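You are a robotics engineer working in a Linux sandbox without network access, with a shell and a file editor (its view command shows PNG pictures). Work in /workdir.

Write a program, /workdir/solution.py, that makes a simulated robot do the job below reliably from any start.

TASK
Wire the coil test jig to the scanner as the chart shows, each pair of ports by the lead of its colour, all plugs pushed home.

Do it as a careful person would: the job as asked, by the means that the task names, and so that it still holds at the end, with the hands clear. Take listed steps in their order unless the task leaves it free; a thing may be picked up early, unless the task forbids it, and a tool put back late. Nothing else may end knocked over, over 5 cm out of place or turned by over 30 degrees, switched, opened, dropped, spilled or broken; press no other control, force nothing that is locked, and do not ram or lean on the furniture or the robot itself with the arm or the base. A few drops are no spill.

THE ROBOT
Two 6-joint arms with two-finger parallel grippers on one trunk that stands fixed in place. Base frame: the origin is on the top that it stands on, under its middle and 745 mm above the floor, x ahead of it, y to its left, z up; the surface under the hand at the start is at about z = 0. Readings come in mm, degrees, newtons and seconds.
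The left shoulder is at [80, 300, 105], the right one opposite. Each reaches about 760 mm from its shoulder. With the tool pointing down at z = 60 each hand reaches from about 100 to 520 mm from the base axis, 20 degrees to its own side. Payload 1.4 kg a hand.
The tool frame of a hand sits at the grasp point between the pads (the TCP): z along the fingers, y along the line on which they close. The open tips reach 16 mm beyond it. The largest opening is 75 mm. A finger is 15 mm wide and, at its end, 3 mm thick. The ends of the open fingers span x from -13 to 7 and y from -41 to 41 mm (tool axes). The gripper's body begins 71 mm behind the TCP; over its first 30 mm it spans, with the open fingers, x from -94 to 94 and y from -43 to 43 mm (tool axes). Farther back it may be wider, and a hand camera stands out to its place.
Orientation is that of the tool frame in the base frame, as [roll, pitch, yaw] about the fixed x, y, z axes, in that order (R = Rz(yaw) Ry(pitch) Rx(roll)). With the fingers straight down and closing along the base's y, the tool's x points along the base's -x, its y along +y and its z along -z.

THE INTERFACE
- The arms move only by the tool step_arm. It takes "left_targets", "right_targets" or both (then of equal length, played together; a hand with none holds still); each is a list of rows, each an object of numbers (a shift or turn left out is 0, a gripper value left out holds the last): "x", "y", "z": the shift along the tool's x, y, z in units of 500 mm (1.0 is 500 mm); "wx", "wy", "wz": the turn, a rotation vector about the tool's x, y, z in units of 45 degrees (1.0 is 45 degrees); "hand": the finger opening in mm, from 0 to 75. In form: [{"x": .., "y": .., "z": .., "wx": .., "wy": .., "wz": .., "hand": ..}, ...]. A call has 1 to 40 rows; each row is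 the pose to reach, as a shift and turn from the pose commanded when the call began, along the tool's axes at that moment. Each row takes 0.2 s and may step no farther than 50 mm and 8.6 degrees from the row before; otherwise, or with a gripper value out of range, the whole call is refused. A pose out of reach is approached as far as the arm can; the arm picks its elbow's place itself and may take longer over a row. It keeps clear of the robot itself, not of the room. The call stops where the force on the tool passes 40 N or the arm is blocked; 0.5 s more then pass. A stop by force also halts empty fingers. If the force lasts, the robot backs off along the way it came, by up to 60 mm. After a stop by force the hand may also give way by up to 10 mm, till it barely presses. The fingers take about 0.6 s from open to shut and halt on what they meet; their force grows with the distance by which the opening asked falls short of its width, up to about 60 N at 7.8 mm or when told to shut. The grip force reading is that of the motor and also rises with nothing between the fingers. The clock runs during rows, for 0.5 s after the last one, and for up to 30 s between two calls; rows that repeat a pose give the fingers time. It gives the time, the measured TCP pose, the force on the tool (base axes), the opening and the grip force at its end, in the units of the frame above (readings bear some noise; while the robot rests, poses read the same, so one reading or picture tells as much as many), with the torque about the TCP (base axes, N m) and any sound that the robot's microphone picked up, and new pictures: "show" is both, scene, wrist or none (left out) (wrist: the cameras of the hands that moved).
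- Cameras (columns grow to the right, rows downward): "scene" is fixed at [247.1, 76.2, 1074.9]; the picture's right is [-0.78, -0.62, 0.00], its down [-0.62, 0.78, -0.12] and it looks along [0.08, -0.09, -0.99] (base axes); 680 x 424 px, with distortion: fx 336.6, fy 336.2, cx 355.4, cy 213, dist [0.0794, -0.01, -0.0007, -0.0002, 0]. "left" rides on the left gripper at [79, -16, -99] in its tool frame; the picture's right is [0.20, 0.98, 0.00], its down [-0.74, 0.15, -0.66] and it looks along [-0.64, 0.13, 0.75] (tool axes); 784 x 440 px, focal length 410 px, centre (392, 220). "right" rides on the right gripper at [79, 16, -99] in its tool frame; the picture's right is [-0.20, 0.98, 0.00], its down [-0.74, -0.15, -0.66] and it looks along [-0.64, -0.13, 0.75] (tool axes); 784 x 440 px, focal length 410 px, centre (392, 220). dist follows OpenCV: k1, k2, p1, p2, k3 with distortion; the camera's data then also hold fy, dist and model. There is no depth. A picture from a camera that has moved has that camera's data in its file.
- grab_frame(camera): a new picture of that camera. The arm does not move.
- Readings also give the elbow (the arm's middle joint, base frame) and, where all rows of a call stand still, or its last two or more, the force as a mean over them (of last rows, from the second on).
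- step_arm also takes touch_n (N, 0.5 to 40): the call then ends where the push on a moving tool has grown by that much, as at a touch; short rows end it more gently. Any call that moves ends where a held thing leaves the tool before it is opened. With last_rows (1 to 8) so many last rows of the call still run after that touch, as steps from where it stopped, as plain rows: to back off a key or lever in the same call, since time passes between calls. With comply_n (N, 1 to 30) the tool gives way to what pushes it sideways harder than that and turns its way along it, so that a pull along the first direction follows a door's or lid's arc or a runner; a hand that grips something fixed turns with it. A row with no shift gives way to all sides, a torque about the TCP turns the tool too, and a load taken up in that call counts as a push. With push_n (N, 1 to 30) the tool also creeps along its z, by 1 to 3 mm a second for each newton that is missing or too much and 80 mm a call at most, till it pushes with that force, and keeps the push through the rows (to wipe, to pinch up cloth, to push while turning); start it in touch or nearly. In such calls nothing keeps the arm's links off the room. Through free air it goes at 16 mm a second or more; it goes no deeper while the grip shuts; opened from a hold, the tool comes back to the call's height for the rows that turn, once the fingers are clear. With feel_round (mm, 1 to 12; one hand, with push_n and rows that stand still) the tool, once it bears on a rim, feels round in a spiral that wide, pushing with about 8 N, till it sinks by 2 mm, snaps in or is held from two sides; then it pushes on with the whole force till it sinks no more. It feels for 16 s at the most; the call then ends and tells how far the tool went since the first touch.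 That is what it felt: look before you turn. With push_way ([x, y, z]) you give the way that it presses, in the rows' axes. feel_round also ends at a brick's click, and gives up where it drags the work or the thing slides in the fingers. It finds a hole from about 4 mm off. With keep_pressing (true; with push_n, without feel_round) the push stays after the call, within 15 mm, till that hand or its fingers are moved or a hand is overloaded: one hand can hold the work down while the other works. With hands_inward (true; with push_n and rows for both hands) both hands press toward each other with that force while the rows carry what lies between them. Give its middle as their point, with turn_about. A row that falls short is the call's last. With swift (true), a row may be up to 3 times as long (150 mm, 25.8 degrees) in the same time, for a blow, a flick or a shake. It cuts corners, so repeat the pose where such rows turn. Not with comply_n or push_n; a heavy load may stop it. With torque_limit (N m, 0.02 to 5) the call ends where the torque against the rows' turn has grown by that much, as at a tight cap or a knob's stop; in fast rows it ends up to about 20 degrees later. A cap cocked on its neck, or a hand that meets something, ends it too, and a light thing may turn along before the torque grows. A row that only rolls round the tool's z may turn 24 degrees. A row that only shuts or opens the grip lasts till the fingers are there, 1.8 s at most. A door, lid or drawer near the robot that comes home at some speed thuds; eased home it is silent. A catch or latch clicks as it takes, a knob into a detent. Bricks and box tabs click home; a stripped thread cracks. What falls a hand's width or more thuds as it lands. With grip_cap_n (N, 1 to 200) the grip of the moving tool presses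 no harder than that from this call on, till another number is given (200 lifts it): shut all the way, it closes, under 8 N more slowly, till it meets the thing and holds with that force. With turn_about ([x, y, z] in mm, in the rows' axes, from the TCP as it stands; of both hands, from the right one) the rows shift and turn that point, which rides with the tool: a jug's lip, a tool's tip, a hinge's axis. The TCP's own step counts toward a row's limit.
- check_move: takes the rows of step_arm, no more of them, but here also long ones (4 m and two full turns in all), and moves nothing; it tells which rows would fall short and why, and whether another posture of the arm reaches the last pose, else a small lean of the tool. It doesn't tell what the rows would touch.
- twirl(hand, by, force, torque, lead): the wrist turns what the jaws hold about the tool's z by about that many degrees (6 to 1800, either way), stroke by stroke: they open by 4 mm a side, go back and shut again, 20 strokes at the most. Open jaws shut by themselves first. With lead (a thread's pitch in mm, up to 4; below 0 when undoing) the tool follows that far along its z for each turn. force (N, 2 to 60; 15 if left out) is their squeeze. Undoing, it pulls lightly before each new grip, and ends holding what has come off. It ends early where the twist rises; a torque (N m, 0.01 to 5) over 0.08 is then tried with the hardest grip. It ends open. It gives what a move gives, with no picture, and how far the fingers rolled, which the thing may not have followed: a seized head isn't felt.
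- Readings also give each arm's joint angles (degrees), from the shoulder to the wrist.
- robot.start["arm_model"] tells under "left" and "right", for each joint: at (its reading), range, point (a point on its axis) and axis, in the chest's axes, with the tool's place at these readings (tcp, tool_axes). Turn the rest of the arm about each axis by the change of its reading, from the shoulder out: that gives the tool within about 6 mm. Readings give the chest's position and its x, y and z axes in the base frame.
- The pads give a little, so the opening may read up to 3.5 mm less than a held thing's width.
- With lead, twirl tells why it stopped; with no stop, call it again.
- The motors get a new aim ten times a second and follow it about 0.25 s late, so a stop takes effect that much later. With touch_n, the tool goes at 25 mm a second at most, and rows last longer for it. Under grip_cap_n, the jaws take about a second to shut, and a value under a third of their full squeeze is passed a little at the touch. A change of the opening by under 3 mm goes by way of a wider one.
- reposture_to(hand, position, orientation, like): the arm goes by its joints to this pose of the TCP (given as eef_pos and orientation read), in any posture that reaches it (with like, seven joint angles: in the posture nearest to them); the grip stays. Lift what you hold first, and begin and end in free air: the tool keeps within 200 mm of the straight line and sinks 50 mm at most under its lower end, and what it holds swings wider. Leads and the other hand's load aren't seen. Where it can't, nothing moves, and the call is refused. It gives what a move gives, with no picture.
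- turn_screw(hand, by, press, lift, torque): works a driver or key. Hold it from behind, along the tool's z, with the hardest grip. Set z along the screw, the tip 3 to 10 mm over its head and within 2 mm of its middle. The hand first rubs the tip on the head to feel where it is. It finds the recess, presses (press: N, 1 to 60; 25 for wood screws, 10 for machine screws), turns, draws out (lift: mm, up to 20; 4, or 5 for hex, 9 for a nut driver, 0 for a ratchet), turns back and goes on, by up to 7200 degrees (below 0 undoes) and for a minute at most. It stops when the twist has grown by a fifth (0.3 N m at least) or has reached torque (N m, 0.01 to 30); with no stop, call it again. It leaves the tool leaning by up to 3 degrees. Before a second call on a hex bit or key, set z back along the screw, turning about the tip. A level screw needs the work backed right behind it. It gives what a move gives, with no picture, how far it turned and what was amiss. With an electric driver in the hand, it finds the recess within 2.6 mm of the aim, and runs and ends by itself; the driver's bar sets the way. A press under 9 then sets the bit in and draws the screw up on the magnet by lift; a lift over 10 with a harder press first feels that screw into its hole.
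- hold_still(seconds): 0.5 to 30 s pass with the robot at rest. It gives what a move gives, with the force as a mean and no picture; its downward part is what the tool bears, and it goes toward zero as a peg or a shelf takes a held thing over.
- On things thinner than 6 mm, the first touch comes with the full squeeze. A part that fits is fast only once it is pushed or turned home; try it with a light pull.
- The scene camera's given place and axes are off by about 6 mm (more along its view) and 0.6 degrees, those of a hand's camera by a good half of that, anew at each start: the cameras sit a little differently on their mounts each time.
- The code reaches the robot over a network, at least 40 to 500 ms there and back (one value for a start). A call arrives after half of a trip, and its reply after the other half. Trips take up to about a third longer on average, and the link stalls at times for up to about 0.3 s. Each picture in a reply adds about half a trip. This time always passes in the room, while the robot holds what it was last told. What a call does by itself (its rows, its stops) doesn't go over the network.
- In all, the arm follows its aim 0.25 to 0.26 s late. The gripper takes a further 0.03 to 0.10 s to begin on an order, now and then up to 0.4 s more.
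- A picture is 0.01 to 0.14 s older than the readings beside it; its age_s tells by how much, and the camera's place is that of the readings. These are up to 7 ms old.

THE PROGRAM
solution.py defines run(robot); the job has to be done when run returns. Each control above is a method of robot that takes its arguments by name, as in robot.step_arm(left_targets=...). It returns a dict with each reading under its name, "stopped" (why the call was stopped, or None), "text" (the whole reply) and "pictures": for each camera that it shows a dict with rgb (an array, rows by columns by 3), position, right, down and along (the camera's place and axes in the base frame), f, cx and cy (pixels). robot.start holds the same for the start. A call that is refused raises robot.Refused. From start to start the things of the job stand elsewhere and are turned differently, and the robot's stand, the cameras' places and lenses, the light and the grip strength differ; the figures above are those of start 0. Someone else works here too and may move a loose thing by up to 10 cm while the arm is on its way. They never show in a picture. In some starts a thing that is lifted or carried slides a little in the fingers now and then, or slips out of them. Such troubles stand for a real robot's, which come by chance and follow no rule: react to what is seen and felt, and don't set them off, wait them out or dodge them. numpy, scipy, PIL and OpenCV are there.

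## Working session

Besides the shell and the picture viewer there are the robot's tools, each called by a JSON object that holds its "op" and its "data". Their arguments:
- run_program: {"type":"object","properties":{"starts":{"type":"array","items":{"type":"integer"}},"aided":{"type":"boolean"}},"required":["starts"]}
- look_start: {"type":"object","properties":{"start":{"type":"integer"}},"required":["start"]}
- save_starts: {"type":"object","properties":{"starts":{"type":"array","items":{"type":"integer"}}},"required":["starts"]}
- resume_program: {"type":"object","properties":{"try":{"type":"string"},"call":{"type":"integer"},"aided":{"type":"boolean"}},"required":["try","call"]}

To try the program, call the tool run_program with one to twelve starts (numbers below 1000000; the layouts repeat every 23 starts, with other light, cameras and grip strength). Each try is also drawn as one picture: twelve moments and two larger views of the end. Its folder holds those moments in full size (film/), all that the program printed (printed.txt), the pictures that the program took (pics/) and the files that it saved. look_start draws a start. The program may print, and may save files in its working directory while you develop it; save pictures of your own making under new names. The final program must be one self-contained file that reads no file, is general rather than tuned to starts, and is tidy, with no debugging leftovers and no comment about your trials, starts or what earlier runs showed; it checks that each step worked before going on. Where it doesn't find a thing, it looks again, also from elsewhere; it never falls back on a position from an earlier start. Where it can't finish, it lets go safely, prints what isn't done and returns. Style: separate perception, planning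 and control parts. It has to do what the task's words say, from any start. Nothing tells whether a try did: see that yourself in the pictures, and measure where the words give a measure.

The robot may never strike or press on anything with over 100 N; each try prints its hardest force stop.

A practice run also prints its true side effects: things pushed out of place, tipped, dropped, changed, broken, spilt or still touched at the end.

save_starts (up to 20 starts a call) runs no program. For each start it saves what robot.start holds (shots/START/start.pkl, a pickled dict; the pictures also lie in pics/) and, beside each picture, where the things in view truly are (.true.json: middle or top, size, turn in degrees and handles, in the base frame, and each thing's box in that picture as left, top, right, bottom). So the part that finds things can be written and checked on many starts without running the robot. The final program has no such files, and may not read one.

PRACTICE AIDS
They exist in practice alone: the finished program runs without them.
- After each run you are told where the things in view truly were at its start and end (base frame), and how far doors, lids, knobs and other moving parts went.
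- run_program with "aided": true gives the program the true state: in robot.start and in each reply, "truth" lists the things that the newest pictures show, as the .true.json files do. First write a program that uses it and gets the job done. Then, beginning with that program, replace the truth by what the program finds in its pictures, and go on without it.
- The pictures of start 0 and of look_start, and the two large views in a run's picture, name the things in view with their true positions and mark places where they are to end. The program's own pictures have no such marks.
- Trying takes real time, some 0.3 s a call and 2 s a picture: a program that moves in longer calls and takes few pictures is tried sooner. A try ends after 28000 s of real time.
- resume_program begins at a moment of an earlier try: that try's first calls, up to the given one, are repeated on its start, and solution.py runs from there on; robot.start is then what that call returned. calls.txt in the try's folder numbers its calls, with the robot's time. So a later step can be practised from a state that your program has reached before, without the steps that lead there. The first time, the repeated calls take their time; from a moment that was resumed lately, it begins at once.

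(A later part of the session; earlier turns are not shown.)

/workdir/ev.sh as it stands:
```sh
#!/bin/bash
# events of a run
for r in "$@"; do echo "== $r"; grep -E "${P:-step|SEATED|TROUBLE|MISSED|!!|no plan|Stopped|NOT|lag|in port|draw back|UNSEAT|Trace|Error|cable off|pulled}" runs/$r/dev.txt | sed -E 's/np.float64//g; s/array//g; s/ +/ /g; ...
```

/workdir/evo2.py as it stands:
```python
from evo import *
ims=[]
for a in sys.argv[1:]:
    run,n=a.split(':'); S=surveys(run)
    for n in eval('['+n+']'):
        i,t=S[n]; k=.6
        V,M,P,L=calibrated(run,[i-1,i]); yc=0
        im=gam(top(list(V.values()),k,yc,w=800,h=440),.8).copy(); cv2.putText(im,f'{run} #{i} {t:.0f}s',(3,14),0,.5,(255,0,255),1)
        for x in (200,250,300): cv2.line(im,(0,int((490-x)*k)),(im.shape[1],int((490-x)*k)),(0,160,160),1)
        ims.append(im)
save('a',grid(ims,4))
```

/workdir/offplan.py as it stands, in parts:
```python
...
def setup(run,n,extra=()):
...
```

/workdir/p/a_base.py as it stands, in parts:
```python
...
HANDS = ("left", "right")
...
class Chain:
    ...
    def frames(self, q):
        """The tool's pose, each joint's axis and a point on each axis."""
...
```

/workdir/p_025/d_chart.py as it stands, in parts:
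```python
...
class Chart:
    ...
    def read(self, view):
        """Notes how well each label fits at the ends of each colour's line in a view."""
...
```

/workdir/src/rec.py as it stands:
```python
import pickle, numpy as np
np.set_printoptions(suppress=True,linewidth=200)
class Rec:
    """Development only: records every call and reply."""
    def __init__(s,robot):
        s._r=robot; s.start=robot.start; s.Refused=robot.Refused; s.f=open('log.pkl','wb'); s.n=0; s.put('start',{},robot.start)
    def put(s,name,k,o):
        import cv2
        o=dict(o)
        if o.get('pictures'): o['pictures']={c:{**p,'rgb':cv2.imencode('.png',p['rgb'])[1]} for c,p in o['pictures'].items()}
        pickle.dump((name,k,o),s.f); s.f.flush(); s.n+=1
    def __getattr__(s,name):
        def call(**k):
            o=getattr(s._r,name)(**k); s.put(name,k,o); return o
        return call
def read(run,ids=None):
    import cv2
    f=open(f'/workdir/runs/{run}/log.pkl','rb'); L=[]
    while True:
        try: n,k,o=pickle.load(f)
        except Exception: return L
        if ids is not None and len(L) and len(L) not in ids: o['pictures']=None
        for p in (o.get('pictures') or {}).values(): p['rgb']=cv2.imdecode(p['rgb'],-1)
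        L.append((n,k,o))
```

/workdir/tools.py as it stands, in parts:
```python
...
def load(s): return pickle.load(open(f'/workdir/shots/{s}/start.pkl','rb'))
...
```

{"op": "run_program", "data": {"starts": [1,12,0,19], "aided": true}}

```text
start 1: the program ran to its end; ended at 333 s after 108 calls; force stops 0; side effects: none; picture: runs/026_start1/film.png
truly, at the start (base frame, mm): coil scanner middle [497.0, -210.0, 58.0], turned -90.0 degrees; red lead middle [303.0, -221.0, 4.0]; red plug middle [260.0, -84.0, 6.0], turned 3.0 degrees; red plug middle [289.0, -83.0, 6.0], turned 4.0 degrees; yellow lead middle [368.0, -338.0, 3.0]; yellow plug middle [379.0, -213.0, 6.0], turned 32.0 degrees; yellow plug middle [406.0, -204.0, 6.0], turned -164.0 degrees; blue lead middle [114.0, 68.0, 2.0]; blue plug middle [190.0, -53.0, 6.0], turned -80.0 degrees; blue plug middle [165.0, -66.0, 6.0], turned 22.0 degrees; green lead middle [396.0, 114.0, 2.0]; green plug middle [391.0, -31.0, 6.0], turned 167.0 degrees; green plug middle [364.0, -22.0, 6.0], turned -18.0 degrees; orange lead middle [281.0, 166.0, 3.0]; orange plug middle [275.0, 23.0, 6.0], turned -7.0 degrees; orange plug middle [246.0, 26.0, 6.0], turned -10.0 degrees
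truly, at the end (base frame, mm): coil scanner middle [498.0, -210.0, 58.0], turned -90.0 degrees; red lead middle [153.0, 64.0, 5.0]; red plug middle [181.0, 207.0, 6.0], turned -22.0 degrees; red plug middle [284.0, 151.0, 9.0], turned -38.0 degrees; yellow lead middle [146.0, -84.0, 5.0]; yellow plug middle [183.0, 102.0, 6.0], turned 174.0 degrees; yellow plug middle [317.0, -168.0, 8.0], turned -122.0 degrees; blue lead middle [111.0, 75.0, 2.0]; blue plug middle [194.0, -35.0, 6.0], turned -150.0 degrees; blue plug middle [164.0, -65.0, 6.0], turned -99.0 degrees; green lead middle [396.0, 114.0, 2.0]; green plug middle [391.0, -31.0, 6.0], turned 167.0 degrees; green plug middle [364.0, -22.0, 6.0], turned -18.0 degrees; orange lead middle [281.0, 166.0, 3.0]; orange plug middle [275.0, 23.0, 6.0], turned -8.0 degrees; orange plug middle [247.0, 26.0, 6.0], turned -16.0 degrees
troubles 0
seated 0 seen 0 at 333.0

start 12: the program ran to its end; ended at 323 s after 120 calls; force stops 0; side effects: none; picture: runs/026_start12/film.png
truly, at the start (base frame, mm): coil scanner middle [497.0, -10.0, 58.0], turned -90.0 degrees; red lead middle [318.0, -20.0, 6.0]; red plug middle [341.0, 119.0, 6.0], turned -8.0 degrees; red plug middle [369.0, 114.0, 6.0], turned -9.0 degrees; yellow lead middle [270.0, -180.0, 4.0]; yellow plug middle [343.0, -56.0, 6.0], turned 148.0 degrees; yellow plug middle [365.0, -72.0, 6.0], turned 147.0 degrees; blue lead middle [168.0, 299.0, 2.0]; blue plug middle [242.0, 176.0, 6.0], turned -82.0 degrees; blue plug middle [216.0, 164.0, 6.0], turned 21.0 degrees; green lead middle [378.0, 383.0, 2.0]; green plug middle [392.0, 240.0, 6.0], turned -173.0 degrees; green plug middle [364.0, 240.0, 6.0], turned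 -3.0 degrees; orange lead middle [267.0, 397.0, 2.0]; orange plug middle [278.0, 254.0, 6.0], turned -164.0 degrees; orange plug middle [249.0, 255.0, 6.0], turned -5.0 degrees
truly, at the end (base frame, mm): coil scanner middle [497.0, -10.0, 58.0], turned -90.0 degrees; red lead middle [189.0, -129.0, 3.0]; red plug middle [145.0, 114.0, 6.0], turned -160.0 degrees; red plug middle [292.0, -356.0, 6.0], turned -157.0 degrees; yellow lead middle [129.0, -64.0, 4.0]; yellow plug middle [127.0, 163.0, 6.0], turned 0.0 degrees; yellow plug middle [279.0, -221.0, 6.0], turned 61.0 degrees; blue lead middle [211.0, -128.0, 5.0]; blue plug middle [121.0, -44.0, 6.0], turned 4.0 degrees; blue plug middle [254.0, -138.0, 6.0], turned -7.0 degrees; green lead middle [378.0, 383.0, 2.0]; green plug middle [392.0, 240.0, 6.0], turned -173.0 degrees; green plug middle [364.0, 240.0, 6.0], turned -3.0 degrees; orange lead middle [267.0, 397.0, 2.0]; orange plug middle [278.0, 254.0, 6.0], turned -164.0 degrees; orange plug middle [249.0, 255.0, 6.0], turned -5.0 degrees
troubles 1
seated 0 seen 0 at 322.8

start 0: the program ran to its end; ended at 327 s after 125 calls; force stops 0; side effects: none; picture: runs/026_start0/film.png
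truly, at the start (base frame, mm): coil scanner middle [497.0, -210.0, 58.0], turned -90.0 degrees; red lead middle [299.0, -227.0, 2.0]; red plug middle [309.0, -82.0, 6.0], turned 156.0 degrees; red plug middle [336.0, -91.0, 6.0], turned -12.0 degrees; yellow lead middle [354.0, -313.0, 4.0]; yellow plug middle [357.0, -171.0, 6.0], turned -174.0 degrees; yellow plug middle [384.0, -173.0, 6.0], turned -15.0 degrees; blue lead middle [217.0, 216.0, 2.0]; blue plug middle [204.0, 73.0, 6.0], turned -7.0 degrees; blue plug middle [176.0, 79.0, 6.0], turned -12.0 degrees; green lead middle [397.0, 124.0, 2.0]; green plug middle [402.0, -20.0, 6.0], turned -176.0 degrees; green plug middle [374.0, -18.0, 6.0], turned -7.0 degrees; orange lead middle [247.0, 220.0, 4.0]; orange plug middle [274.0, 74.0, 6.0], turned -174.0 degrees; orange plug middle [233.0, 80.0, 6.0], turned -172.0 degrees
truly, at the end (base frame, mm): coil scanner middle [497.0, -210.0, 58.0], turned -90.0 degrees; red lead middle [196.0, -26.0, 3.0]; red plug middle [333.0, -104.0, 6.0], turned 120.0 degrees; red plug middle [111.0, -122.0, 6.0], turned -168.0 degrees; yellow lead middle [222.0, -186.0, 6.0]; yellow plug middle [422.0, -116.0, 6.0], turned -55.0 degrees; yellow plug middle [110.0, -39.0, 6.0], turned 170.0 degrees; blue lead middle [217.0, 216.0, 2.0]; blue plug middle [203.0, 74.0, 6.0], turned -10.0 degrees; blue plug middle [177.0, 79.0, 6.0], turned -23.0 degrees; green lead middle [397.0, 124.0, 2.0]; green plug middle [402.0, -20.0, 6.0], turned -176.0 degrees; green plug middle [374.0, -18.0, 6.0], turned -7.0 degrees; orange lead middle [115.0, 76.0, 4.0]; orange plug middle [154.0, -113.0, 6.0], turned -166.0 degrees; orange plug middle [262.0, 86.0, 6.0], turned -134.0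 degrees
troubles 4
seated 0 seen 0 at 326.3

start 19: the program ran to its end; ended at 403 s after 156 calls; force stops 0; side effects: none; picture: runs/026_start19/film.png
truly, at the start (base frame, mm): coil scanner middle [497.0, -110.0, 58.0], turned -90.0 degrees; red lead middle [370.0, -347.0, 2.0]; red plug middle [387.0, -205.0, 6.0], turned 164.0 degrees; red plug middle [414.0, -211.0, 6.0], turned -7.0 degrees; yellow lead middle [361.0, -246.0, 2.0]; yellow plug middle [370.0, -118.0, 6.0], turned 33.0 degrees; yellow plug middle [396.0, -109.0, 6.0], turned -162.0 degrees; blue lead middle [336.0, 126.0, 2.0]; blue plug middle [262.0, 3.0, 6.0], turned -100.0 degrees; blue plug middle [240.0, 19.0, 6.0], turned -39.0 degrees; green lead middle [352.0, 197.0, 4.0]; green plug middle [384.0, 72.0, 6.0], turned -139.0 degrees; green plug middle [361.0, 55.0, 6.0], turned 36.0 degrees; orange lead middle [235.0, 275.0, 2.0]; orange plug middle [247.0, 132.0, 6.0], turned -166.0 degrees; orange plug middle [219.0, 133.0, 6.0], turned -4.0 degrees
truly, at the end (base frame, mm): coil scanner middle [498.0, -110.0, 58.0], turned -90.0 degrees; red lead middle [370.0, -347.0, 2.0]; red plug middle [387.0, -205.0, 6.0], turned 112.0 degrees; red plug middle [414.0, -211.0, 6.0], turned -7.0 degrees; yellow lead middle [160.0, 12.0, 3.0]; yellow plug middle [194.0, 232.0, 6.0], turned 180.0 degrees; yellow plug middle [274.0, -179.0, 6.0], turned -111.0 degrees; blue lead middle [186.0, -41.0, 12.0]; blue plug middle [165.0, 183.0, 6.0], turned 12.0 degrees; blue plug middle [165.0, -228.0, 7.0], turned 129.0 degrees; green lead middle [158.0, 127.0, 5.0]; green plug middle [242.0, 352.0, 6.0], turned -6.0 degrees; green plug middle [175.0, -114.0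, 6.0], turned 30.0 degrees; orange lead middle [228.0, 276.0, 2.0]; orange plug middle [246.0, 138.0, 6.0], turned 11.0 degrees; orange plug middle [219.0, 132.0, 6.0], turned -16.0 degrees
troubles 0
seated 2 seen 3 at 402.6
```

```bash
cd /workdir && export OMP_NUM_THREADS=1 && W=150 P="step|SEATED|TROUBLE|MISSED|!!|no plan|NOT|lag|rank|cable off|pulled" ./ev.sh 026_start1 026_start12 026_start0 026_start19; sed -i 's/yc=(P\[.jig.\].pose.p\[1\]+P\[.scanner.\].pose.p\[1\])\/2\*.6/yc=0/; s/top(list(V.values()),k,yc)/top(list(V.values()),k,yc,w=800,h=440)/; s/k=.66/k=.6/' evo2.py; python evo2.py 026_start1:1,2,3,-1 026_start12:1,2,3,-1 026_start0:1,2,3,-1 026_start19:1,2,3,-1
```

```text
== 026_start1
 63.4 #15 l rank ['red', 'yel', 'gre'] {'red': 2, 'ora': 1, 'yel': 1, 'gre': 0, 'blu': 0, 'pur': 1, 'bla': 2} [('bla', 293, 3, 1.3), ('bla', 264, 3, 1
 69.4 #16 r yellow [372.3 -217.1 6.] 108.1 (([175., 100.]), 75) ('PARK', ([300., -360.])) crowd 0.00
 lag 12 [1.2 -1.6 -2.3] True 150.0
 lag 9 [0.1 1.1 -0.2] False 150.0
 lag 9 [0.3 0.1 0.7] True 75.0
 lag 12 [-1.7 0.1 1.2] True 75.0
 132.2 #39 l rank ['red', 'yel', 'gre'] {'red': 1, 'ora': 1, 'yel': 0, 'gre': 0, 'blu': 2, 'pur': 1, 'bla': 3} [('bla', 265, 3, 1.6), ('bla', 289, 3, 
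 142.1 #41 r yellow [176.6 100.1 6.6] 85.6 (([160., 160.]), 105) ('PARK', ([260., -360.])) crowd 0.02
 200.9 #62 l rank ['red', 'yel', 'gre'] {'red': 1, 'ora': 1, 'yel': 0, 'gre': 0, 'blu': 2, 'pur': 1, 'bla': 3} [('bla', 289, 3, 1.7), ('bla', 265, 3, 
 211.0 #64 r yellow [164.4 162.9 6.6] 104.2 (([175., 100.]), 75) ('PARK', ([300., -360.])) crowd 0.00
 lag 11 [0.6 -0.2 -0.1] True 150.0
 270.5 #86 l rank ['red', 'gre'] {'red': 2, 'ora': 1, 'yel': 0, 'gre': 0, 'blu': 2, 'pur': 1, 'bla': 4} [('bla', 289, 2, 2.0), ('bla', 265, 2, 2.9), (
 276.6 #87 r red [254.6 -82. 5.9] 85.8 (([175., 200.]), 75) ('PARK', ([300., 160.])) crowd 0.00
== 026_start12
 53.8 #14 l rank ['red', 'yel', 'blu'] {'red': 2, 'ora': 0, 'yel': 1, 'gre': 0, 'blu': 0, 'pur': 0, 'bla': 6} [('bla', 230, 3, 1.9), ('bla', 257, 3, 1
 60.0 #15 l blue [249.7 174.7 5.8] -64.4 (([160., -60.]), -75) ('PARK', ([300., -160.])) crowd 0.0
 lag 12 [-0.7 -1.3 -1.6] False 150.0
 lag 11 [-1.7 -0.8 0.8] True 75.0
 lag 11 [-1.2 -0.2 0.] True 75.0
 !! [('left hand out of reach, approached as far as the arm can', "row 3 (row 3: the arm would meet the robot's body; short by 5.0 mm and 0.0 degrees)
 !! [('left hand out of reach, approached as far as the arm can', "row 1 (row 1: the arm would meet the robot's body; short by 6.0 mm and 0.0 degrees)
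 106.2 #37 l TROUBLE a move fell short
 134.3 #51 l rank ['red', 'yel', 'blu'] {'red': 2, 'ora': 0, 'yel': 0, 'gre': 0, 'blu': 0, 'pur': 0, 'bla': 6} [('bla', 231, 3, 1.9), ('bla', 257, 3, 
 140.5 #52 r yellow [366.6 -77.8 5.7] 54.1 (([280., -220.]), -30) ('PARK', ([130., 200.])) crowd 0.02
 lag 11 [-1.1 -1.3 -1.1] True 150.0
 lag 12 [-0.1 -2.1 -3.6] True 150.0
 196.9 #74 l rank ['red', 'blu'] {'red': 1, 'ora': 0, 'yel': 0, 'gre': 0, 'blu': 1, 'pur': 0, 'bla': 4} [('bla', 231, 2, 1.9), ('bla', 257, 2, 1.9), (
 205.9 #76 r red [345.5 111.3 5.4] 79.6 (([160., 120.]), 90) ('PARK', ([300., -360.])) crowd 1.46
 lag 9 [0.5 -1. -2.8] True 150.0
 lag 9 [-1.3 -2.7 -4.3] True 150.0
 259.4 #98 l rank ['blu'] {'red': 0, 'ora': 0, 'yel': 1, 'gre': 0, 'blu': 0, 'pur': 0, 'bla': 1} [('bla', 231, 1, 0.8), ('bla', 256, 1, 0.9), ('pur', 
 267.4 #99 r blue [292.6 -97.7 6.4] -24.2 (([250., -140.]), 90) ('PARK', ([130., 0.])) crowd 0.65
== 026_start0
 61.8 #15 l rank ['red', 'yel'] {'red': 0, 'ora': 0, 'yel': 0, 'gre': 0, 'blu': 3, 'pur': 2, 'bla': 0} [('gre', 376, 2, 1.8), ('gre', 405, 2, 2.3), ('
 68.1 #16 r red [312.6 -84.2 5.6] 81.7 (([310., 200.]), 0) ('PARK', ([130., -120.])) crowd 0.03
 lag 12 [0.1 -0.6 -2.9] True 150.0
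 !! [('right hand out of reach, approached as far as the arm can', "row 4 (row 4: the arm would meet the robot's body; short by 14.0 mm and 0.0 degree
 !! [('right hand out of reach, approached as far as the arm can', "row 4 (row 4: the arm would meet the robot's body; short by 13.0 mm and 0.0 degree
 112.7 #35 r TROUBLE a move fell short
 144.3 #50 l rank ['red', 'ora', 'yel'] {'red': 2, 'ora': 0, 'yel': 0, 'gre': 0, 'blu': 2, 'pur': 5, 'bla': 0} [('gre', 377, 3, 1.8), ('pur', 195, 3, 
 150.6 #51 l orange [234.1 81.2 5.8] -81.4 (([280., 220.]), 30) ('PARK', ([160., -200.])) crowd 4.01
 lag 11 [-0.5 1. -3.4] True 150.0
 lag 10 [1.2 1.9 -1.4] False 150.0
 !! stopped in row 23 (left hand): the arm was blocked (forearm on something outside)
 186.9 #65 l TROUBLE a move was stopped: stopped in row 23 (left hand): the arm was blocked (forearm on something outside)
 lag 9 [-0.5 -0.3 2.2] True 75.0
 214.8 #78 l rank ['red', 'yel'] {'red': 3, 'ora': 0, 'yel': 0, 'gre': 0, 'blu': 3, 'pur': 3, 'bla': 0} [('gre', 377, 2, 1.8), ('gre', 405, 2, 2.3), (
 220.4 #79 r yellow [362.4 -173.7 6.1] 90.2 (([310., 200.]), 0) ('PARK', ([130., -80.])) crowd 0.50
 !! [('right hand out of reach, approached as far as the arm can', "row 5 (row 5: the arm would meet the robot's body; short by 19.0 mm and 0.0 degree
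 !! [('right hand out of reach, approached as far as the arm can', "row 1 (row 1: the arm would meet the robot's body; short by 3.0 mm and 0.0 degrees
 266.6 #99 r TROUBLE a move fell short
 lag 10 [2.6 7.9 1.5] True 75.0
 lag 10 [3. 6.3 0.5] True 75.0
 300.5 #115 l rank ['red', 'yel'] {'red': 3, 'ora': 0, 'yel': 1, 'gre': 0, 'blu': 4, 'pur': 3, 'bla': 0} [('gre', 377, 2, 1.8), ('gre', 405, 2, 2.3), 
 307.0 #116 r yellow [114.7 -42.3 6.2] 80.9 (([310., 200.]), 0) ('PARK', ([130., -80.])) crowd 0.08
 !! [('right hand out of reach, approached as far as the arm can', "row 8 (row 8: the arm would meet the robot's body; short by 12.0 mm and 0.0 degree
 lag 11 [-0.4 -0.2 0.] False inf
 !! [('right hand out of reach, approached as far as the arm can', "row 1 (row 1: the arm would meet the robot's body; short by 11.0 mm and 2.0 degree
 313.4 #121 r TROUBLE a move fell short
== 026_start19
 59.6 #15 l rank ['yel', 'gre', 'blu'] {'red': 0, 'ora': 0, 'yel': 0, 'gre': 1, 'blu': 4, 'pur': 0, 'bla': 0} [('ora', 210, 3, 0.4), ('ora', 239, 3, 0
 65.8 #16 r yellow [359.3 -122.7 6.3] 107.3 (([175., 240.]), 90) ('PARK', ([300., -240.])) crowd 0.03
 lag 9 [-0.8 0.6 0.7] True 75.0
 lag 10 [0. 0.1 0.8] True 75.0
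 124.1 #38 l rank ['gre', 'blu'] {'red': 0, 'ora': 0, 'yel': 0, 'gre': 1, 'blu': 4, 'pur': 0, 'bla': 0} [('ora', 209, 2, 0.4), ('ora', 238, 2, 0.5), (
 130.6 #39 l green [348.2 53.3 5.6] -54.8 (([160., -120.]), -75) ('PARK', ([300., 360.])) crowd 0.02
 lag 14 [-0.4 1.3 -2.7] True 150.0
 lag 11 [-0.3 -0.3 0.9] True 75.0
 186.8 #61 l rank ['blu'] {'red': 0, 'ora': 1, 'yel': 2, 'gre': 1, 'blu': 0, 'pur': 0, 'bla': 0} [('pur', 296, 1, 0.6), ('pur', 323, 1, 0.7), ('ora', 
 192.9 #62 l blue [230.1 17.4 6.1] -126.5 (([145., -220.]), -120) ('PARK', ([160., 160.])) crowd 0.01
 lag 14 [-0.6 1.4 -3.6] True 150.0
 250.8 #84 l rank [] {'red': 0, 'ora': 1, 'yel': 4, 'gre': 2, 'blu': 0, 'pur': 0, 'bla': 0} [('pur', 298, 0, 0.6), ('pur', 325, 0, 0.7), ('ora', 211, 
 255.9 #85 l purple [296.4 181.7 5.7] -90.8 jig crowd 0.06
 lag 12 [-0.1 2.4 -3.5] True 150.0
 355.8 #134 l SEATED purple jig
 385.7 #152 r SEATED purple scanner
```

View /workdir/v/a.png

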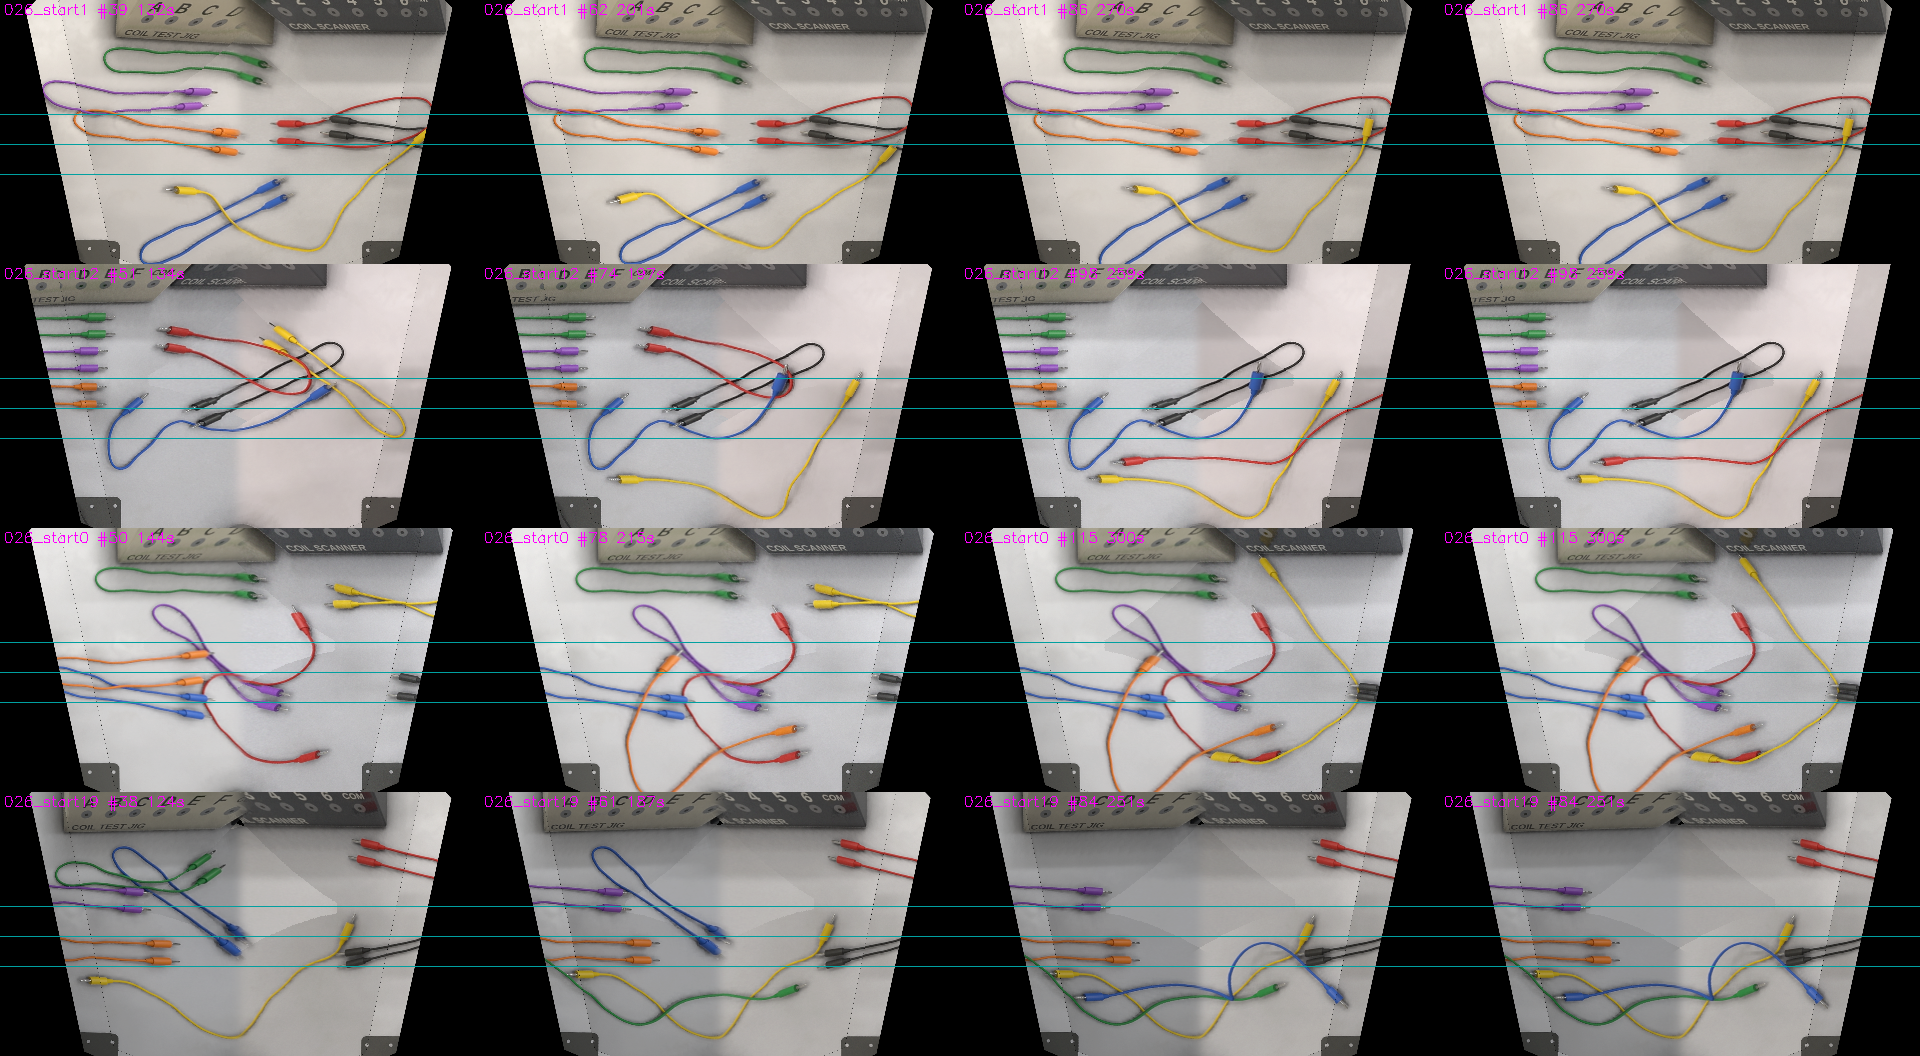

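```bash
cd /workdir && export OMP_NUM_THREADS=1 && cat > x9.py <<'E'
from offplan import *
for run,ids in (('026_start12',range(30,39)),('026_start0',[*range(28,37),*range(60,67),*range(93,100),*range(116,122)])):
    sc,S,V=setup(run,0); L=read(run,[]); print(run)
    for i in ids:
        nm,kw,o=L[i]
        hs=[h for h in HANDS if h+'_targets' in kw]
        for h in hs:
            pl=S.planners[h]; m=pl.arm.model; q=np.array(o[h+'_joint angles'])[m.chain.used]; T,ax,pts=m.chain.frames(q)
            g=T(pl.points); other=[x for x in HANDS if x!=h][0]
            print(i,h[0],len(kw[h+'_targets']),T.p.round(),'q',q.round(),'elb',pts[2].round(),'wr',pts[3].round(),pts[5].round(),'fore %.0f grip %.0f'%(np.linalg.norm(np.linspace(pts[2],pts[3],12)[:,:2],axis=1).min(),np.hypot(*g.T[:2]).min()),'other',np.round(o[other+'_eef_pos']),'SHORT' if 'out of reach' in o['text'] else '',o['stopped'] and 'STOP' or '')
E
python x9.py; grep -A1 "blocked" runs/026_start0/dev.txt | cut -c1-300; ls runs/026_start0/film
```

```text
026_start12
30 l 29 [115. 118. 219.] q [ 75. -49. 121.  58.  92.   1.] elb [ 13. 472. 279.] wr [ 70. 264. 409.] [ 93. 185. 338.] fore 273 grip 119 other [ 255. -388.  151.]  
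31 l 3 [124.  84. 143.] q [ 74. -41. 134.  44.  91.  -0.] elb [ 18. 446. 305.] wr [ 86. 207. 350.] [107. 137. 270.] fore 225 grip 104 other [ 255. -388.  151.]  
32 l 2 [127.  71.  85.] q [ 74. -34. 143.  32.  90.  -1.] elb [ 25. 424. 323.] wr [ 93. 183. 300.] [112. 117. 215.] fore 205 grip 102 other [ 255. -388.  151.]  
33 l 7 [128.  68.  47.] q [ 74. -32. 151.  21.  90.  -1.] elb [ 27. 415. 329.] wr [ 94. 181. 261.] [114. 115. 177.] fore 204 grip 103 other [ 255. -388.  151.] SHORT 
35 l 4 [130.  68.  58.] q [ 73. -33. 149.  24.  90.  -1.] elb [ 25. 417. 327.] wr [ 95. 181. 272.] [115. 115. 187.] fore 205 grip 104 other [ 255. -388.  151.]  
36 l 5 [130.  66.  48.] q [ 74. -32. 151.  21.  90.  -1.] elb [ 27. 414. 330.] wr [ 95. 181. 261.] [115. 114. 177.] fore 204 grip 103 other [ 255. -388.  151.] SHORT 
026_start0
28 l 8 [261. 392. 151.] q [-17. -10. 107.  83.  85. -85.] elb [ 34. 292. 365.] wr [274. 364. 394.] [275. 361. 285.] fore 294 grip 393 other [ 134. -117.  626.]  
29 r 29 [135. 198. 224.] q [82. 18. 73. 39. 91. -2.] elb [  74. -201.  357.] wr [109.  43. 412.] [122. 126. 342.] fore 103 grip 89 other [262. 392. 151.]  
30 r 6 [164. 207. 154.] q [ 82.  36.  55.  56. 108.  30.] elb [  84. -128.  320.] wr [119. 115. 376.] [138. 171. 285.] fore 102 grip 104 other [262. 392. 151.]  
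31 r 5 [200. 200.  91.] q [ 82.  53.  38.  74. 127.  63.] elb [ 93. -72. 265.] wr [128. 172. 319.] [152. 194. 220.] fore 103 grip 170 other [262. 392. 151.]  
32 r 7 [215. 196.  59.] q [ 82.  57.  38.  76. 133.  76.] elb [ 95. -60. 248.] wr [131. 187. 283.] [157. 197. 185.] fore 103 grip 190 other [262. 392. 151.] SHORT 
34 r 7 [216. 190.  50.] q [ 82.  58.  40.  76. 133.  76.] elb [ 95. -60. 246.] wr [132. 188. 274.] [158. 196. 175.] fore 103 grip 189 other [262. 392. 152.] SHORT 
60 l 7 [221. 190. 363.] q [ 33. -47.  99.  57.  88.   0.] elb [-86. 394. 285.] wr [ 45. 310. 483.] [131. 253. 448.] fore 313 grip 235 other [ 257. -392.  153.]  
61 l 4 [222. 185. 494.] q [ 33. -46.  89.  40.  88.   2.] elb [-82. 392. 289.] wr [ 22. 325. 509.] [112. 264. 522.] fore 325 grip 234 other [ 257. -392.  153.]  
62 l 8 [226. 186. 625.] q [ 34. -41.  88.   6.  90.   1.] elb [-68. 386. 303.] wr [ 46. 309. 515.] [118. 261. 581.] fore 313 grip 235 other [ 257. -392.  153.]  
63 l 24 [ 161. -197.  632.] q [ 79.  17.  48. -13.  90.   0.] elb [ 79. 206. 358.] wr [117.  14. 517.] [134. -70. 585.] fore 118 grip 87 other [ 257. -392.  153.]  
64 l 29 [126. 111. 246.] q [ 70. -48. 117.  57.  89.  -0.] elb [  1. 465. 283.] wr [ 71. 268. 425.] [100. 185. 360.] fore 277 grip 126 other [ 257. -392.  154.]  STOP
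93 r 6 [165. 204. 166.] q [ 82.  36.  53.  59. 109.  32.] elb [  85. -128.  320.] wr [119. 113. 387.] [139. 168. 297.] fore 102 grip 103 other [260. 392. 154.]  
94 r 5 [202. 198. 106.] q [ 82.  54.  34.  78. 128.  64.] elb [ 92. -70. 262.] wr [126. 170. 333.] [151. 192. 235.] fore 102 grip 171 other [260. 392. 154.]  
95 r 8 [215. 188.  52.] q [ 82.  57.  41.  76. 134.  76.] elb [ 94. -61. 249.] wr [128. 188. 275.] [154. 194. 176.] fore 101 grip 186 other [260. 392. 154.] SHORT 
97 r 3 [218. 191.  70.] q [ 82.  58.  35.  80. 135.  76.] elb [ 94. -59. 245.] wr [129. 187. 291.] [156. 195. 193.] fore 102 grip 187 other [260. 392. 154.]  
98 r 5 [218. 193.  55.] q [ 82.  58.  40.  76. 135.  76.] elb [ 94. -59. 246.] wr [129. 189. 276.] [155. 197. 178.] fore 101 grip 189 other [260. 392. 154.] SHORT 
116 r 14 [111. -76.  86.] q [ 78.  -7. 119.  59.  90.  -5.] elb [  57. -312.  367.] wr [109. -68. 330.] [112. -52. 222.] fore 128 grip 76 other [277. 298. 152.]  
117 r 11 [114. -62.  45.] q [ 76. -30. 151.  21.  88.  -4.] elb [  33. -410.  333.] wr [  90. -175.  260.] [ 105. -109.  175.] fore 197 grip 82 other [277. 298. 152.] SHORT 
120 r 5 [115. -59.  47.] q [ 76. -30. 151.  20.  88.  -4.] elb [  33. -410.  333.] wr [  90. -176.  260.] [ 105. -108.  176.] fore 197 grip 83 other [277. 298. 152.] SHORT 
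   !! stopped in row 23 (left hand): the arm was blocked (forearm on something outside); the commanded pose is now the measured one []
  186.9 #65 l TROUBLE a move was stopped: stopped in row 23 (left hand): the arm was blocked (forearm on something outside); the commanded pose is now the measured one
   lag 9 [-0.5 -0.3  2.2] True 75.0
00_0s.png
01_18s.png
02_51s.png
03_73s.png
04_95s.png
05_117s.png
06_142s.png
07_169s.png
08_201s.png
09_237s.png
10_279s.png
11_327s.png
```

View /workdir/runs/026_start0/film.png

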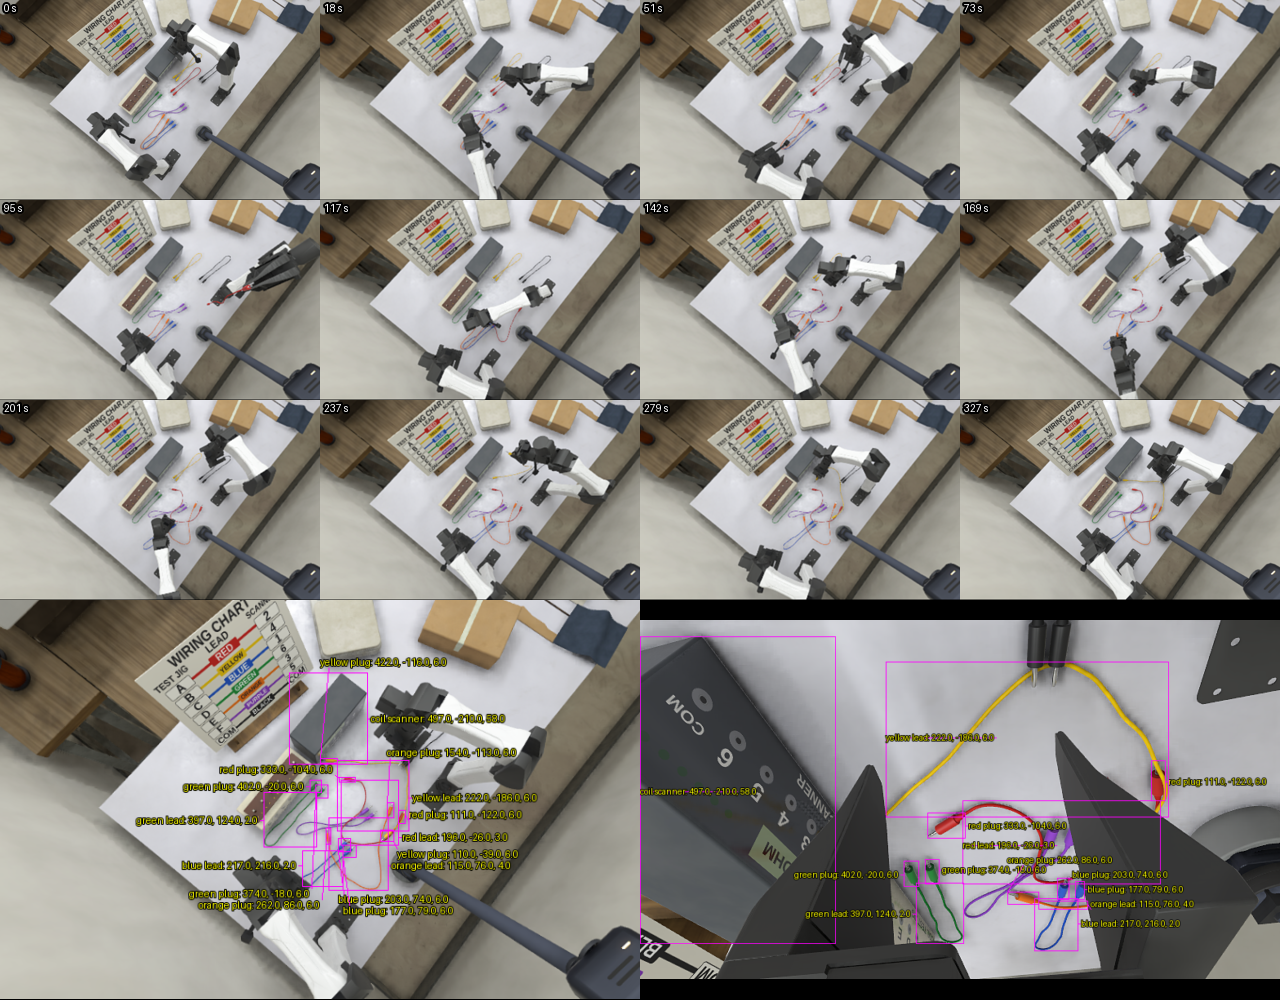

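```bash
cd /workdir && export OMP_NUM_THREADS=1 && cat > x10.py <<'E'
from tools import *
import glob,re
L=read('026_start0',[]); print(L[64][2]['text'][:1500])
L=read('025_start1',[])
for i,(n,k,o) in enumerate(L):
    if o.get('stopped'): print(i,o['text'][:900])
rows=[]
for f in sorted(glob.glob('runs/02[1-6]_start*/log.pkl')):
    run=f.split('/')[1]; L=read(run,[])
    for i,(n,k,o) in enumerate(L):
        for h in ('left','right'):
            if h+'_targets' in k:
                q=np.array(o[h+'_joint angles']); sh="robot's body" in o['text'] and h+' hand out of reach' in o['text']
                if q[3]>141 or sh: rows.append((round(q[3]),q.round().tolist(),sh,run,i,np.round(o[h+'_eef_pos']).tolist()))
for r in sorted(rows)[::-1][:60]: print(r)
E
python x10.py; python - <<'E'
import pickle
s=pickle.load(open('/workdir/shots/0/start.pkl','rb')); print(s['arm_model']['left']['range'])
E
```

```text
clock: 186.0
left_eef_pos: [125.7, 111.1, 246.4]
left_orientation: [-179.8, 53.3, 109.1]
left_contact_force: [0.0, 0.3, -1.3]
left_torque: [-0.01, 0.01, 0.0]
left_grip_width: 10.9
left_grip_force: 59.9
left_joint angles: [70.4, -47.5, 0.0, 117.0, 57.2, 89.4, -0.3]
left_elbow: [1.0, 464.9, 283.1]
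right_eef_pos: [257.1, -391.8, 153.5]
right_orientation: [178.1, 4.3, -111.1]
right_contact_force: [-0.1, 0.0, 0.8]
right_torque: [0.0, -0.01, 0.0]
right_grip_width: 74.9
right_grip_force: 0.0
right_joint angles: [-16.8, -9.9, 0.0, 106.5, 85.0, 85.6, -85.9]
right_elbow: [35.9, -292.9, 364.9]
left joints allow a turn about the tool's z of: [130.0, -130.0]
the left forearm leant on something, up to 36 N
chest position: [-0.0, -0.2, 105.1]
chest axes: [[1.0, 0.0, 0.0], [0.0, 1.0, 0.0], [0.0, 0.0, 1.0]]
stops so far: 1
stopped in row 23 (left hand): the arm was blocked (forearm on something outside); the commanded pose is now the measured one
769 clock: 1705.3
left_eef_pos: [309.2, -18.3, 185.6]
left_orientation: [-177.6, 36.2, -176.9]
left_contact_force: [0.3, 0.2, -0.1]
left_torque: [0.03, 0.0, 0.02]
left_grip_width: 10.8
left_grip_force: 57.5
left_joint angles: [59.4, 16.1, 0.0, 74.8, 68.0, 120.3, 56.0]
left_elbow: [106.8, 220.0, 359.2]
right_eef_pos: [411.8, -313.2, 66.7]
right_orientation: [-178.7, 40.9, 178.0]
right_contact_force: [-0.3, 0.2, 0.2]
right_torque: [-0.02, 0.01, -0.01]
right_grip_width: 10.8
right_grip_force: 58.0
right_joint angles: [-1.4, -5.9, 0.0, 130.7, 14.4, 91.7, 0.4]
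right_elbow: [53.0, -300.0, 368.0]
right joints allow a turn about the tool's z of: [120.0, -120.0]
chest position: [0.1, -0.1, 105.1]
chest axes: [[1.0, 0.0, 0.0], [0.0, 1.0, 0.0], [0.0, 0.0, 1.0]]
stops so far: 1
stopped in row 8 (right hand): the arm was blocked; the commanded pose is now the measured one
(165, [61.0, -33.0, 0.0, 165.0, -5.0, 88.0, -25.0], False, '025_start1', 216, [200.0, 73.0, 29.0])
(165, [61.0, -33.0, 0.0, 165.0, -5.0, 88.0, -25.0], False, '025_start1', 215, [200.0, 73.0, 29.0])
(163, [61.0, -37.0, 0.0, 163.0, 0.0, 88.0, -25.0], False, '025_start1', 214, [198.0, 76.0, 42.0])
(160, [61.0, -38.0, 0.0, 160.0, 5.0, 88.0, -25.0], False, '025_start1', 217, [201.0, 72.0, 61.0])
(158, [45.0, -39.0, 0.0, 158.0, 28.0, 128.0, 38.0], False, '021_start8', 351, [251.0, -222.0, 41.0])
(158, [44.0, -32.0, 0.0, 158.0, 25.0, 125.0, 36.0], False, '021_start8', 354, [250.0, -220.0, 22.0])
(158, [44.0, -36.0, 0.0, 158.0, 27.0, 125.0, 35.0], False, '021_start8', 352, [250.0, -221.0, 31.0])
(158, [43.0, -33.0, 0.0, 158.0, 26.0, 124.0, 36.0], False, '021_start8', 353, [250.0, -221.0, 22.0])
(158, [29.0, -32.0, 0.0, 158.0, 24.0, 59.0, -48.0], False, '025_start8', 413, [213.0, -148.0, 20.0])
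(158, [29.0, -32.0, 0.0, 158.0, 24.0, 59.0, -48.0], False, '025_start8', 412, [213.0, -149.0, 20.0])
(157, [16.0, -21.0, 0.0, 157.0, -1.0, 90.0, 2.0], False, '024_start12', 359, [325.0, -220.0, 15.0])
(157, [16.0, -21.0, 0.0, 157.0, -1.0, 90.0, 2.0], False, '024_start12', 358, [325.0, -220.0, 15.0])
(157, [12.0, -35.0, 0.0, 157.0, 26.0, 62.0, -37.0], False, '025_start3', 391, [247.0, 205.0, 25.0])
(157, [-24.0, -26.0, 0.0, 157.0, 20.0, 58.0, -65.0], False, '025_start12', 540, [289.0, 343.0, 12.0])
(157, [-24.0, -27.0, 0.0, 157.0, 20.0, 58.0, -65.0], False, '025_start12', 539, [288.0, 342.0, 12.0])
(156, [32.0, -21.0, 0.0, 156.0, 7.0, 114.0, 24.0], False, '024_start12', 353, [303.0, 209.0, 13.0])
(156, [31.0, -21.0, 0.0, 156.0, 7.0, 114.0, 25.0], False, '024_start12', 354, [303.0, 210.0, 13.0])
(156, [30.0, -23.0, 0.0, 156.0, 6.0, 88.0, -0.0], False, '024_start12', 449, [284.0, -163.0, 15.0])
(156, [30.0, -23.0, 0.0, 156.0, 6.0, 87.0, -0.0], False, '024_start12', 450, [284.0, -162.0, 15.0])
(156, [30.0, -26.0, 0.0, 156.0, 8.0, 88.0, 0.0], False, '024_start12', 448, [281.0, -164.0, 24.0])
(156, [30.0, -31.0, 0.0, 156.0, 12.0, 88.0, 0.0], False, '024_start12', 447, [275.0, -167.0, 36.0])
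(156, [19.0, -27.0, 0.0, 156.0, 16.0, 66.0, -30.0], False, '025_start3', 390, [264.0, 180.0, 17.0])
(156, [19.0, -27.0, 0.0, 156.0, 16.0, 66.0, -30.0], False, '025_start3', 389, [263.0, 180.0, 17.0])
(156, [19.0, -30.0, 0.0, 156.0, 18.0, 66.0, -30.0], False, '025_start3', 388, [262.0, 182.0, 25.0])
(156, [16.0, -28.0, 0.0, 156.0, 25.0, 60.0, -40.0], False, '026_start12', 45, [239.0, 190.0, 12.0])
(156, [16.0, -28.0, 0.0, 156.0, 25.0, 60.0, -40.0], False, '026_start12', 44, [239.0, 190.0, 12.0])
(156, [16.0, -28.0, 0.0, 156.0, 24.0, 60.0, -40.0], False, '026_start12', 21, [239.0, 190.0, 11.0])
(156, [16.0, -29.0, 0.0, 156.0, 26.0, 60.0, -40.0], False, '026_start12', 18, [234.0, 191.0, 12.0])
(156, [15.0, -28.0, 0.0, 156.0, 24.0, 60.0, -40.0], False, '026_start12', 20, [239.0, 190.0, 11.0])
(156, [15.0, -32.0, 0.0, 156.0, 26.0, 60.0, -40.0], False, '026_start12', 19, [239.0, 191.0, 21.0])
(156, [-34.0, -29.0, 0.0, 156.0, 31.0, 54.0, -76.0], False, '025_start12', 541, [267.0, 361.0, 20.0])
(155, [31.0, -23.0, 0.0, 155.0, 8.0, 89.0, 3.0], False, '024_start12', 442, [280.0, -163.0, 16.0])
(155, [31.0, -23.0, 0.0, 155.0, 8.0, 89.0, 3.0], False, '024_start12', 441, [280.0, -163.0, 16.0])
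(155, [31.0, -23.0, 0.0, 155.0, 8.0, 89.0, 3.0], False, '024_start12', 429, [281.0, -164.0, 15.0])
(155, [30.0, -23.0, 0.0, 155.0, 8.0, 89.0, 3.0], False, '024_start12', 430, [281.0, -164.0, 15.0])
(155, [30.0, -23.0, 0.0, 155.0, 7.0, 88.0, -0.0], False, '024_start12', 462, [284.0, -162.0, 17.0])
(155, [30.0, -23.0, 0.0, 155.0, 7.0, 87.0, -0.0], False, '024_start12', 461, [284.0, -162.0, 17.0])
(155, [30.0, -32.0, 0.0, 155.0, 29.0, 60.0, -47.0], False, '025_start8', 411, [208.0, -149.0, 27.0])
(155, [30.0, -38.0, 0.0, 155.0, 31.0, 60.0, -46.0], False, '025_start8', 410, [208.0, -152.0, 40.0])
(155, [29.0, -25.0, 0.0, 155.0, 8.0, 86.0, 1.0], False, '024_start12', 428, [283.0, -163.0, 24.0])
(155, [27.0, -30.0, 0.0, 155.0, 12.0, 80.0, -8.0], False, '024_start12', 427, [275.0, -163.0, 36.0])
(155, [21.0, -22.0, 0.0, 155.0, 4.0, 88.0, -9.0], False, '021_start8', 369, [318.0, -203.0, 21.0])
(155, [21.0, -22.0, 0.0, 155.0, 3.0, 88.0, -9.0], False, '021_start8', 370, [318.0, -202.0, 22.0])
(155, [6.0, -18.0, 0.0, 155.0, -4.0, 93.0, 6.0], False, '024_start3', 637, [354.0, -274.0, 23.0])
(155, [6.0, -18.0, 0.0, 155.0, -4.0, 93.0, 5.0], False, '024_start3', 638, [354.0, -274.0, 23.0])
(154, [71.0, -23.0, 0.0, 154.0, 23.0, 122.0, 47.0], False, '024_start12', 482, [191.0, -112.0, 16.0])
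(154, [71.0, -23.0, 0.0, 154.0, 22.0, 122.0, 47.0], False, '024_start12', 483, [191.0, -111.0, 16.0])
(154, [70.0, -24.0, 0.0, 154.0, 23.0, 120.0, 44.0], False, '024_start12', 505, [189.0, -113.0, 16.0])
(154, [70.0, -24.0, 0.0, 154.0, 23.0, 120.0, 44.0], False, '024_start12', 504, [189.0, -114.0, 16.0])
(154, [70.0, -27.0, 0.0, 154.0, 24.0, 120.0, 43.0], False, '024_start12', 503, [191.0, -114.0, 25.0])
(154, [69.0, -31.0, 0.0, 154.0, 25.0, 120.0, 41.0], False, '024_start12', 502, [191.0, -115.0, 35.0])
(154, [36.0, -28.0, 0.0, 154.0, 20.0, 121.0, 28.0], False, '021_start8', 355, [280.0, -223.0, 31.0])
(154, [17.0, -33.0, 0.0, 154.0, 32.0, 63.0, -39.0], False, '026_start12', 16, [234.0, 195.0, 30.0])
(154, [16.0, -24.0, 0.0, 154.0, 6.0, 89.0, 1.0], False, '024_start12', 357, [322.0, -219.0, 32.0])
(154, [15.0, -23.0, 0.0, 154.0, 12.0, 73.0, -28.0], False, '021_start8', 339, [300.0, -205.0, 19.0])
(154, [15.0, -23.0, 0.0, 154.0, 12.0, 73.0, -28.0], False, '021_start8', 338, [300.0, -206.0, 19.0])
(154, [15.0, -26.0, 0.0, 154.0, 13.0, 73.0, -28.0], False, '021_start8', 337, [299.0, -206.0, 28.0])
(154, [15.0, -30.0, 0.0, 154.0, 15.0, 73.0, -26.0], False, '021_start8', 336, [296.0, -206.0, 40.0])
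(154, [12.0, -25.0, 0.0, 154.0, 17.0, 62.0, -33.0], False, '024_start16', 553, [276.0, 198.0, 20.0])
(154, [11.0, -25.0, 0.0, 154.0, 17.0, 62.0, -33.0], False, '024_start16', 554, [276.0, 198.0, 20.0])
[[-148.0, 173.0], [-88.0, 118.0], [0.0, 0.0], [2.0, 175.0], [-88.0, 88.0], [2.0, 178.0], [-118.0, 118.0]]
```

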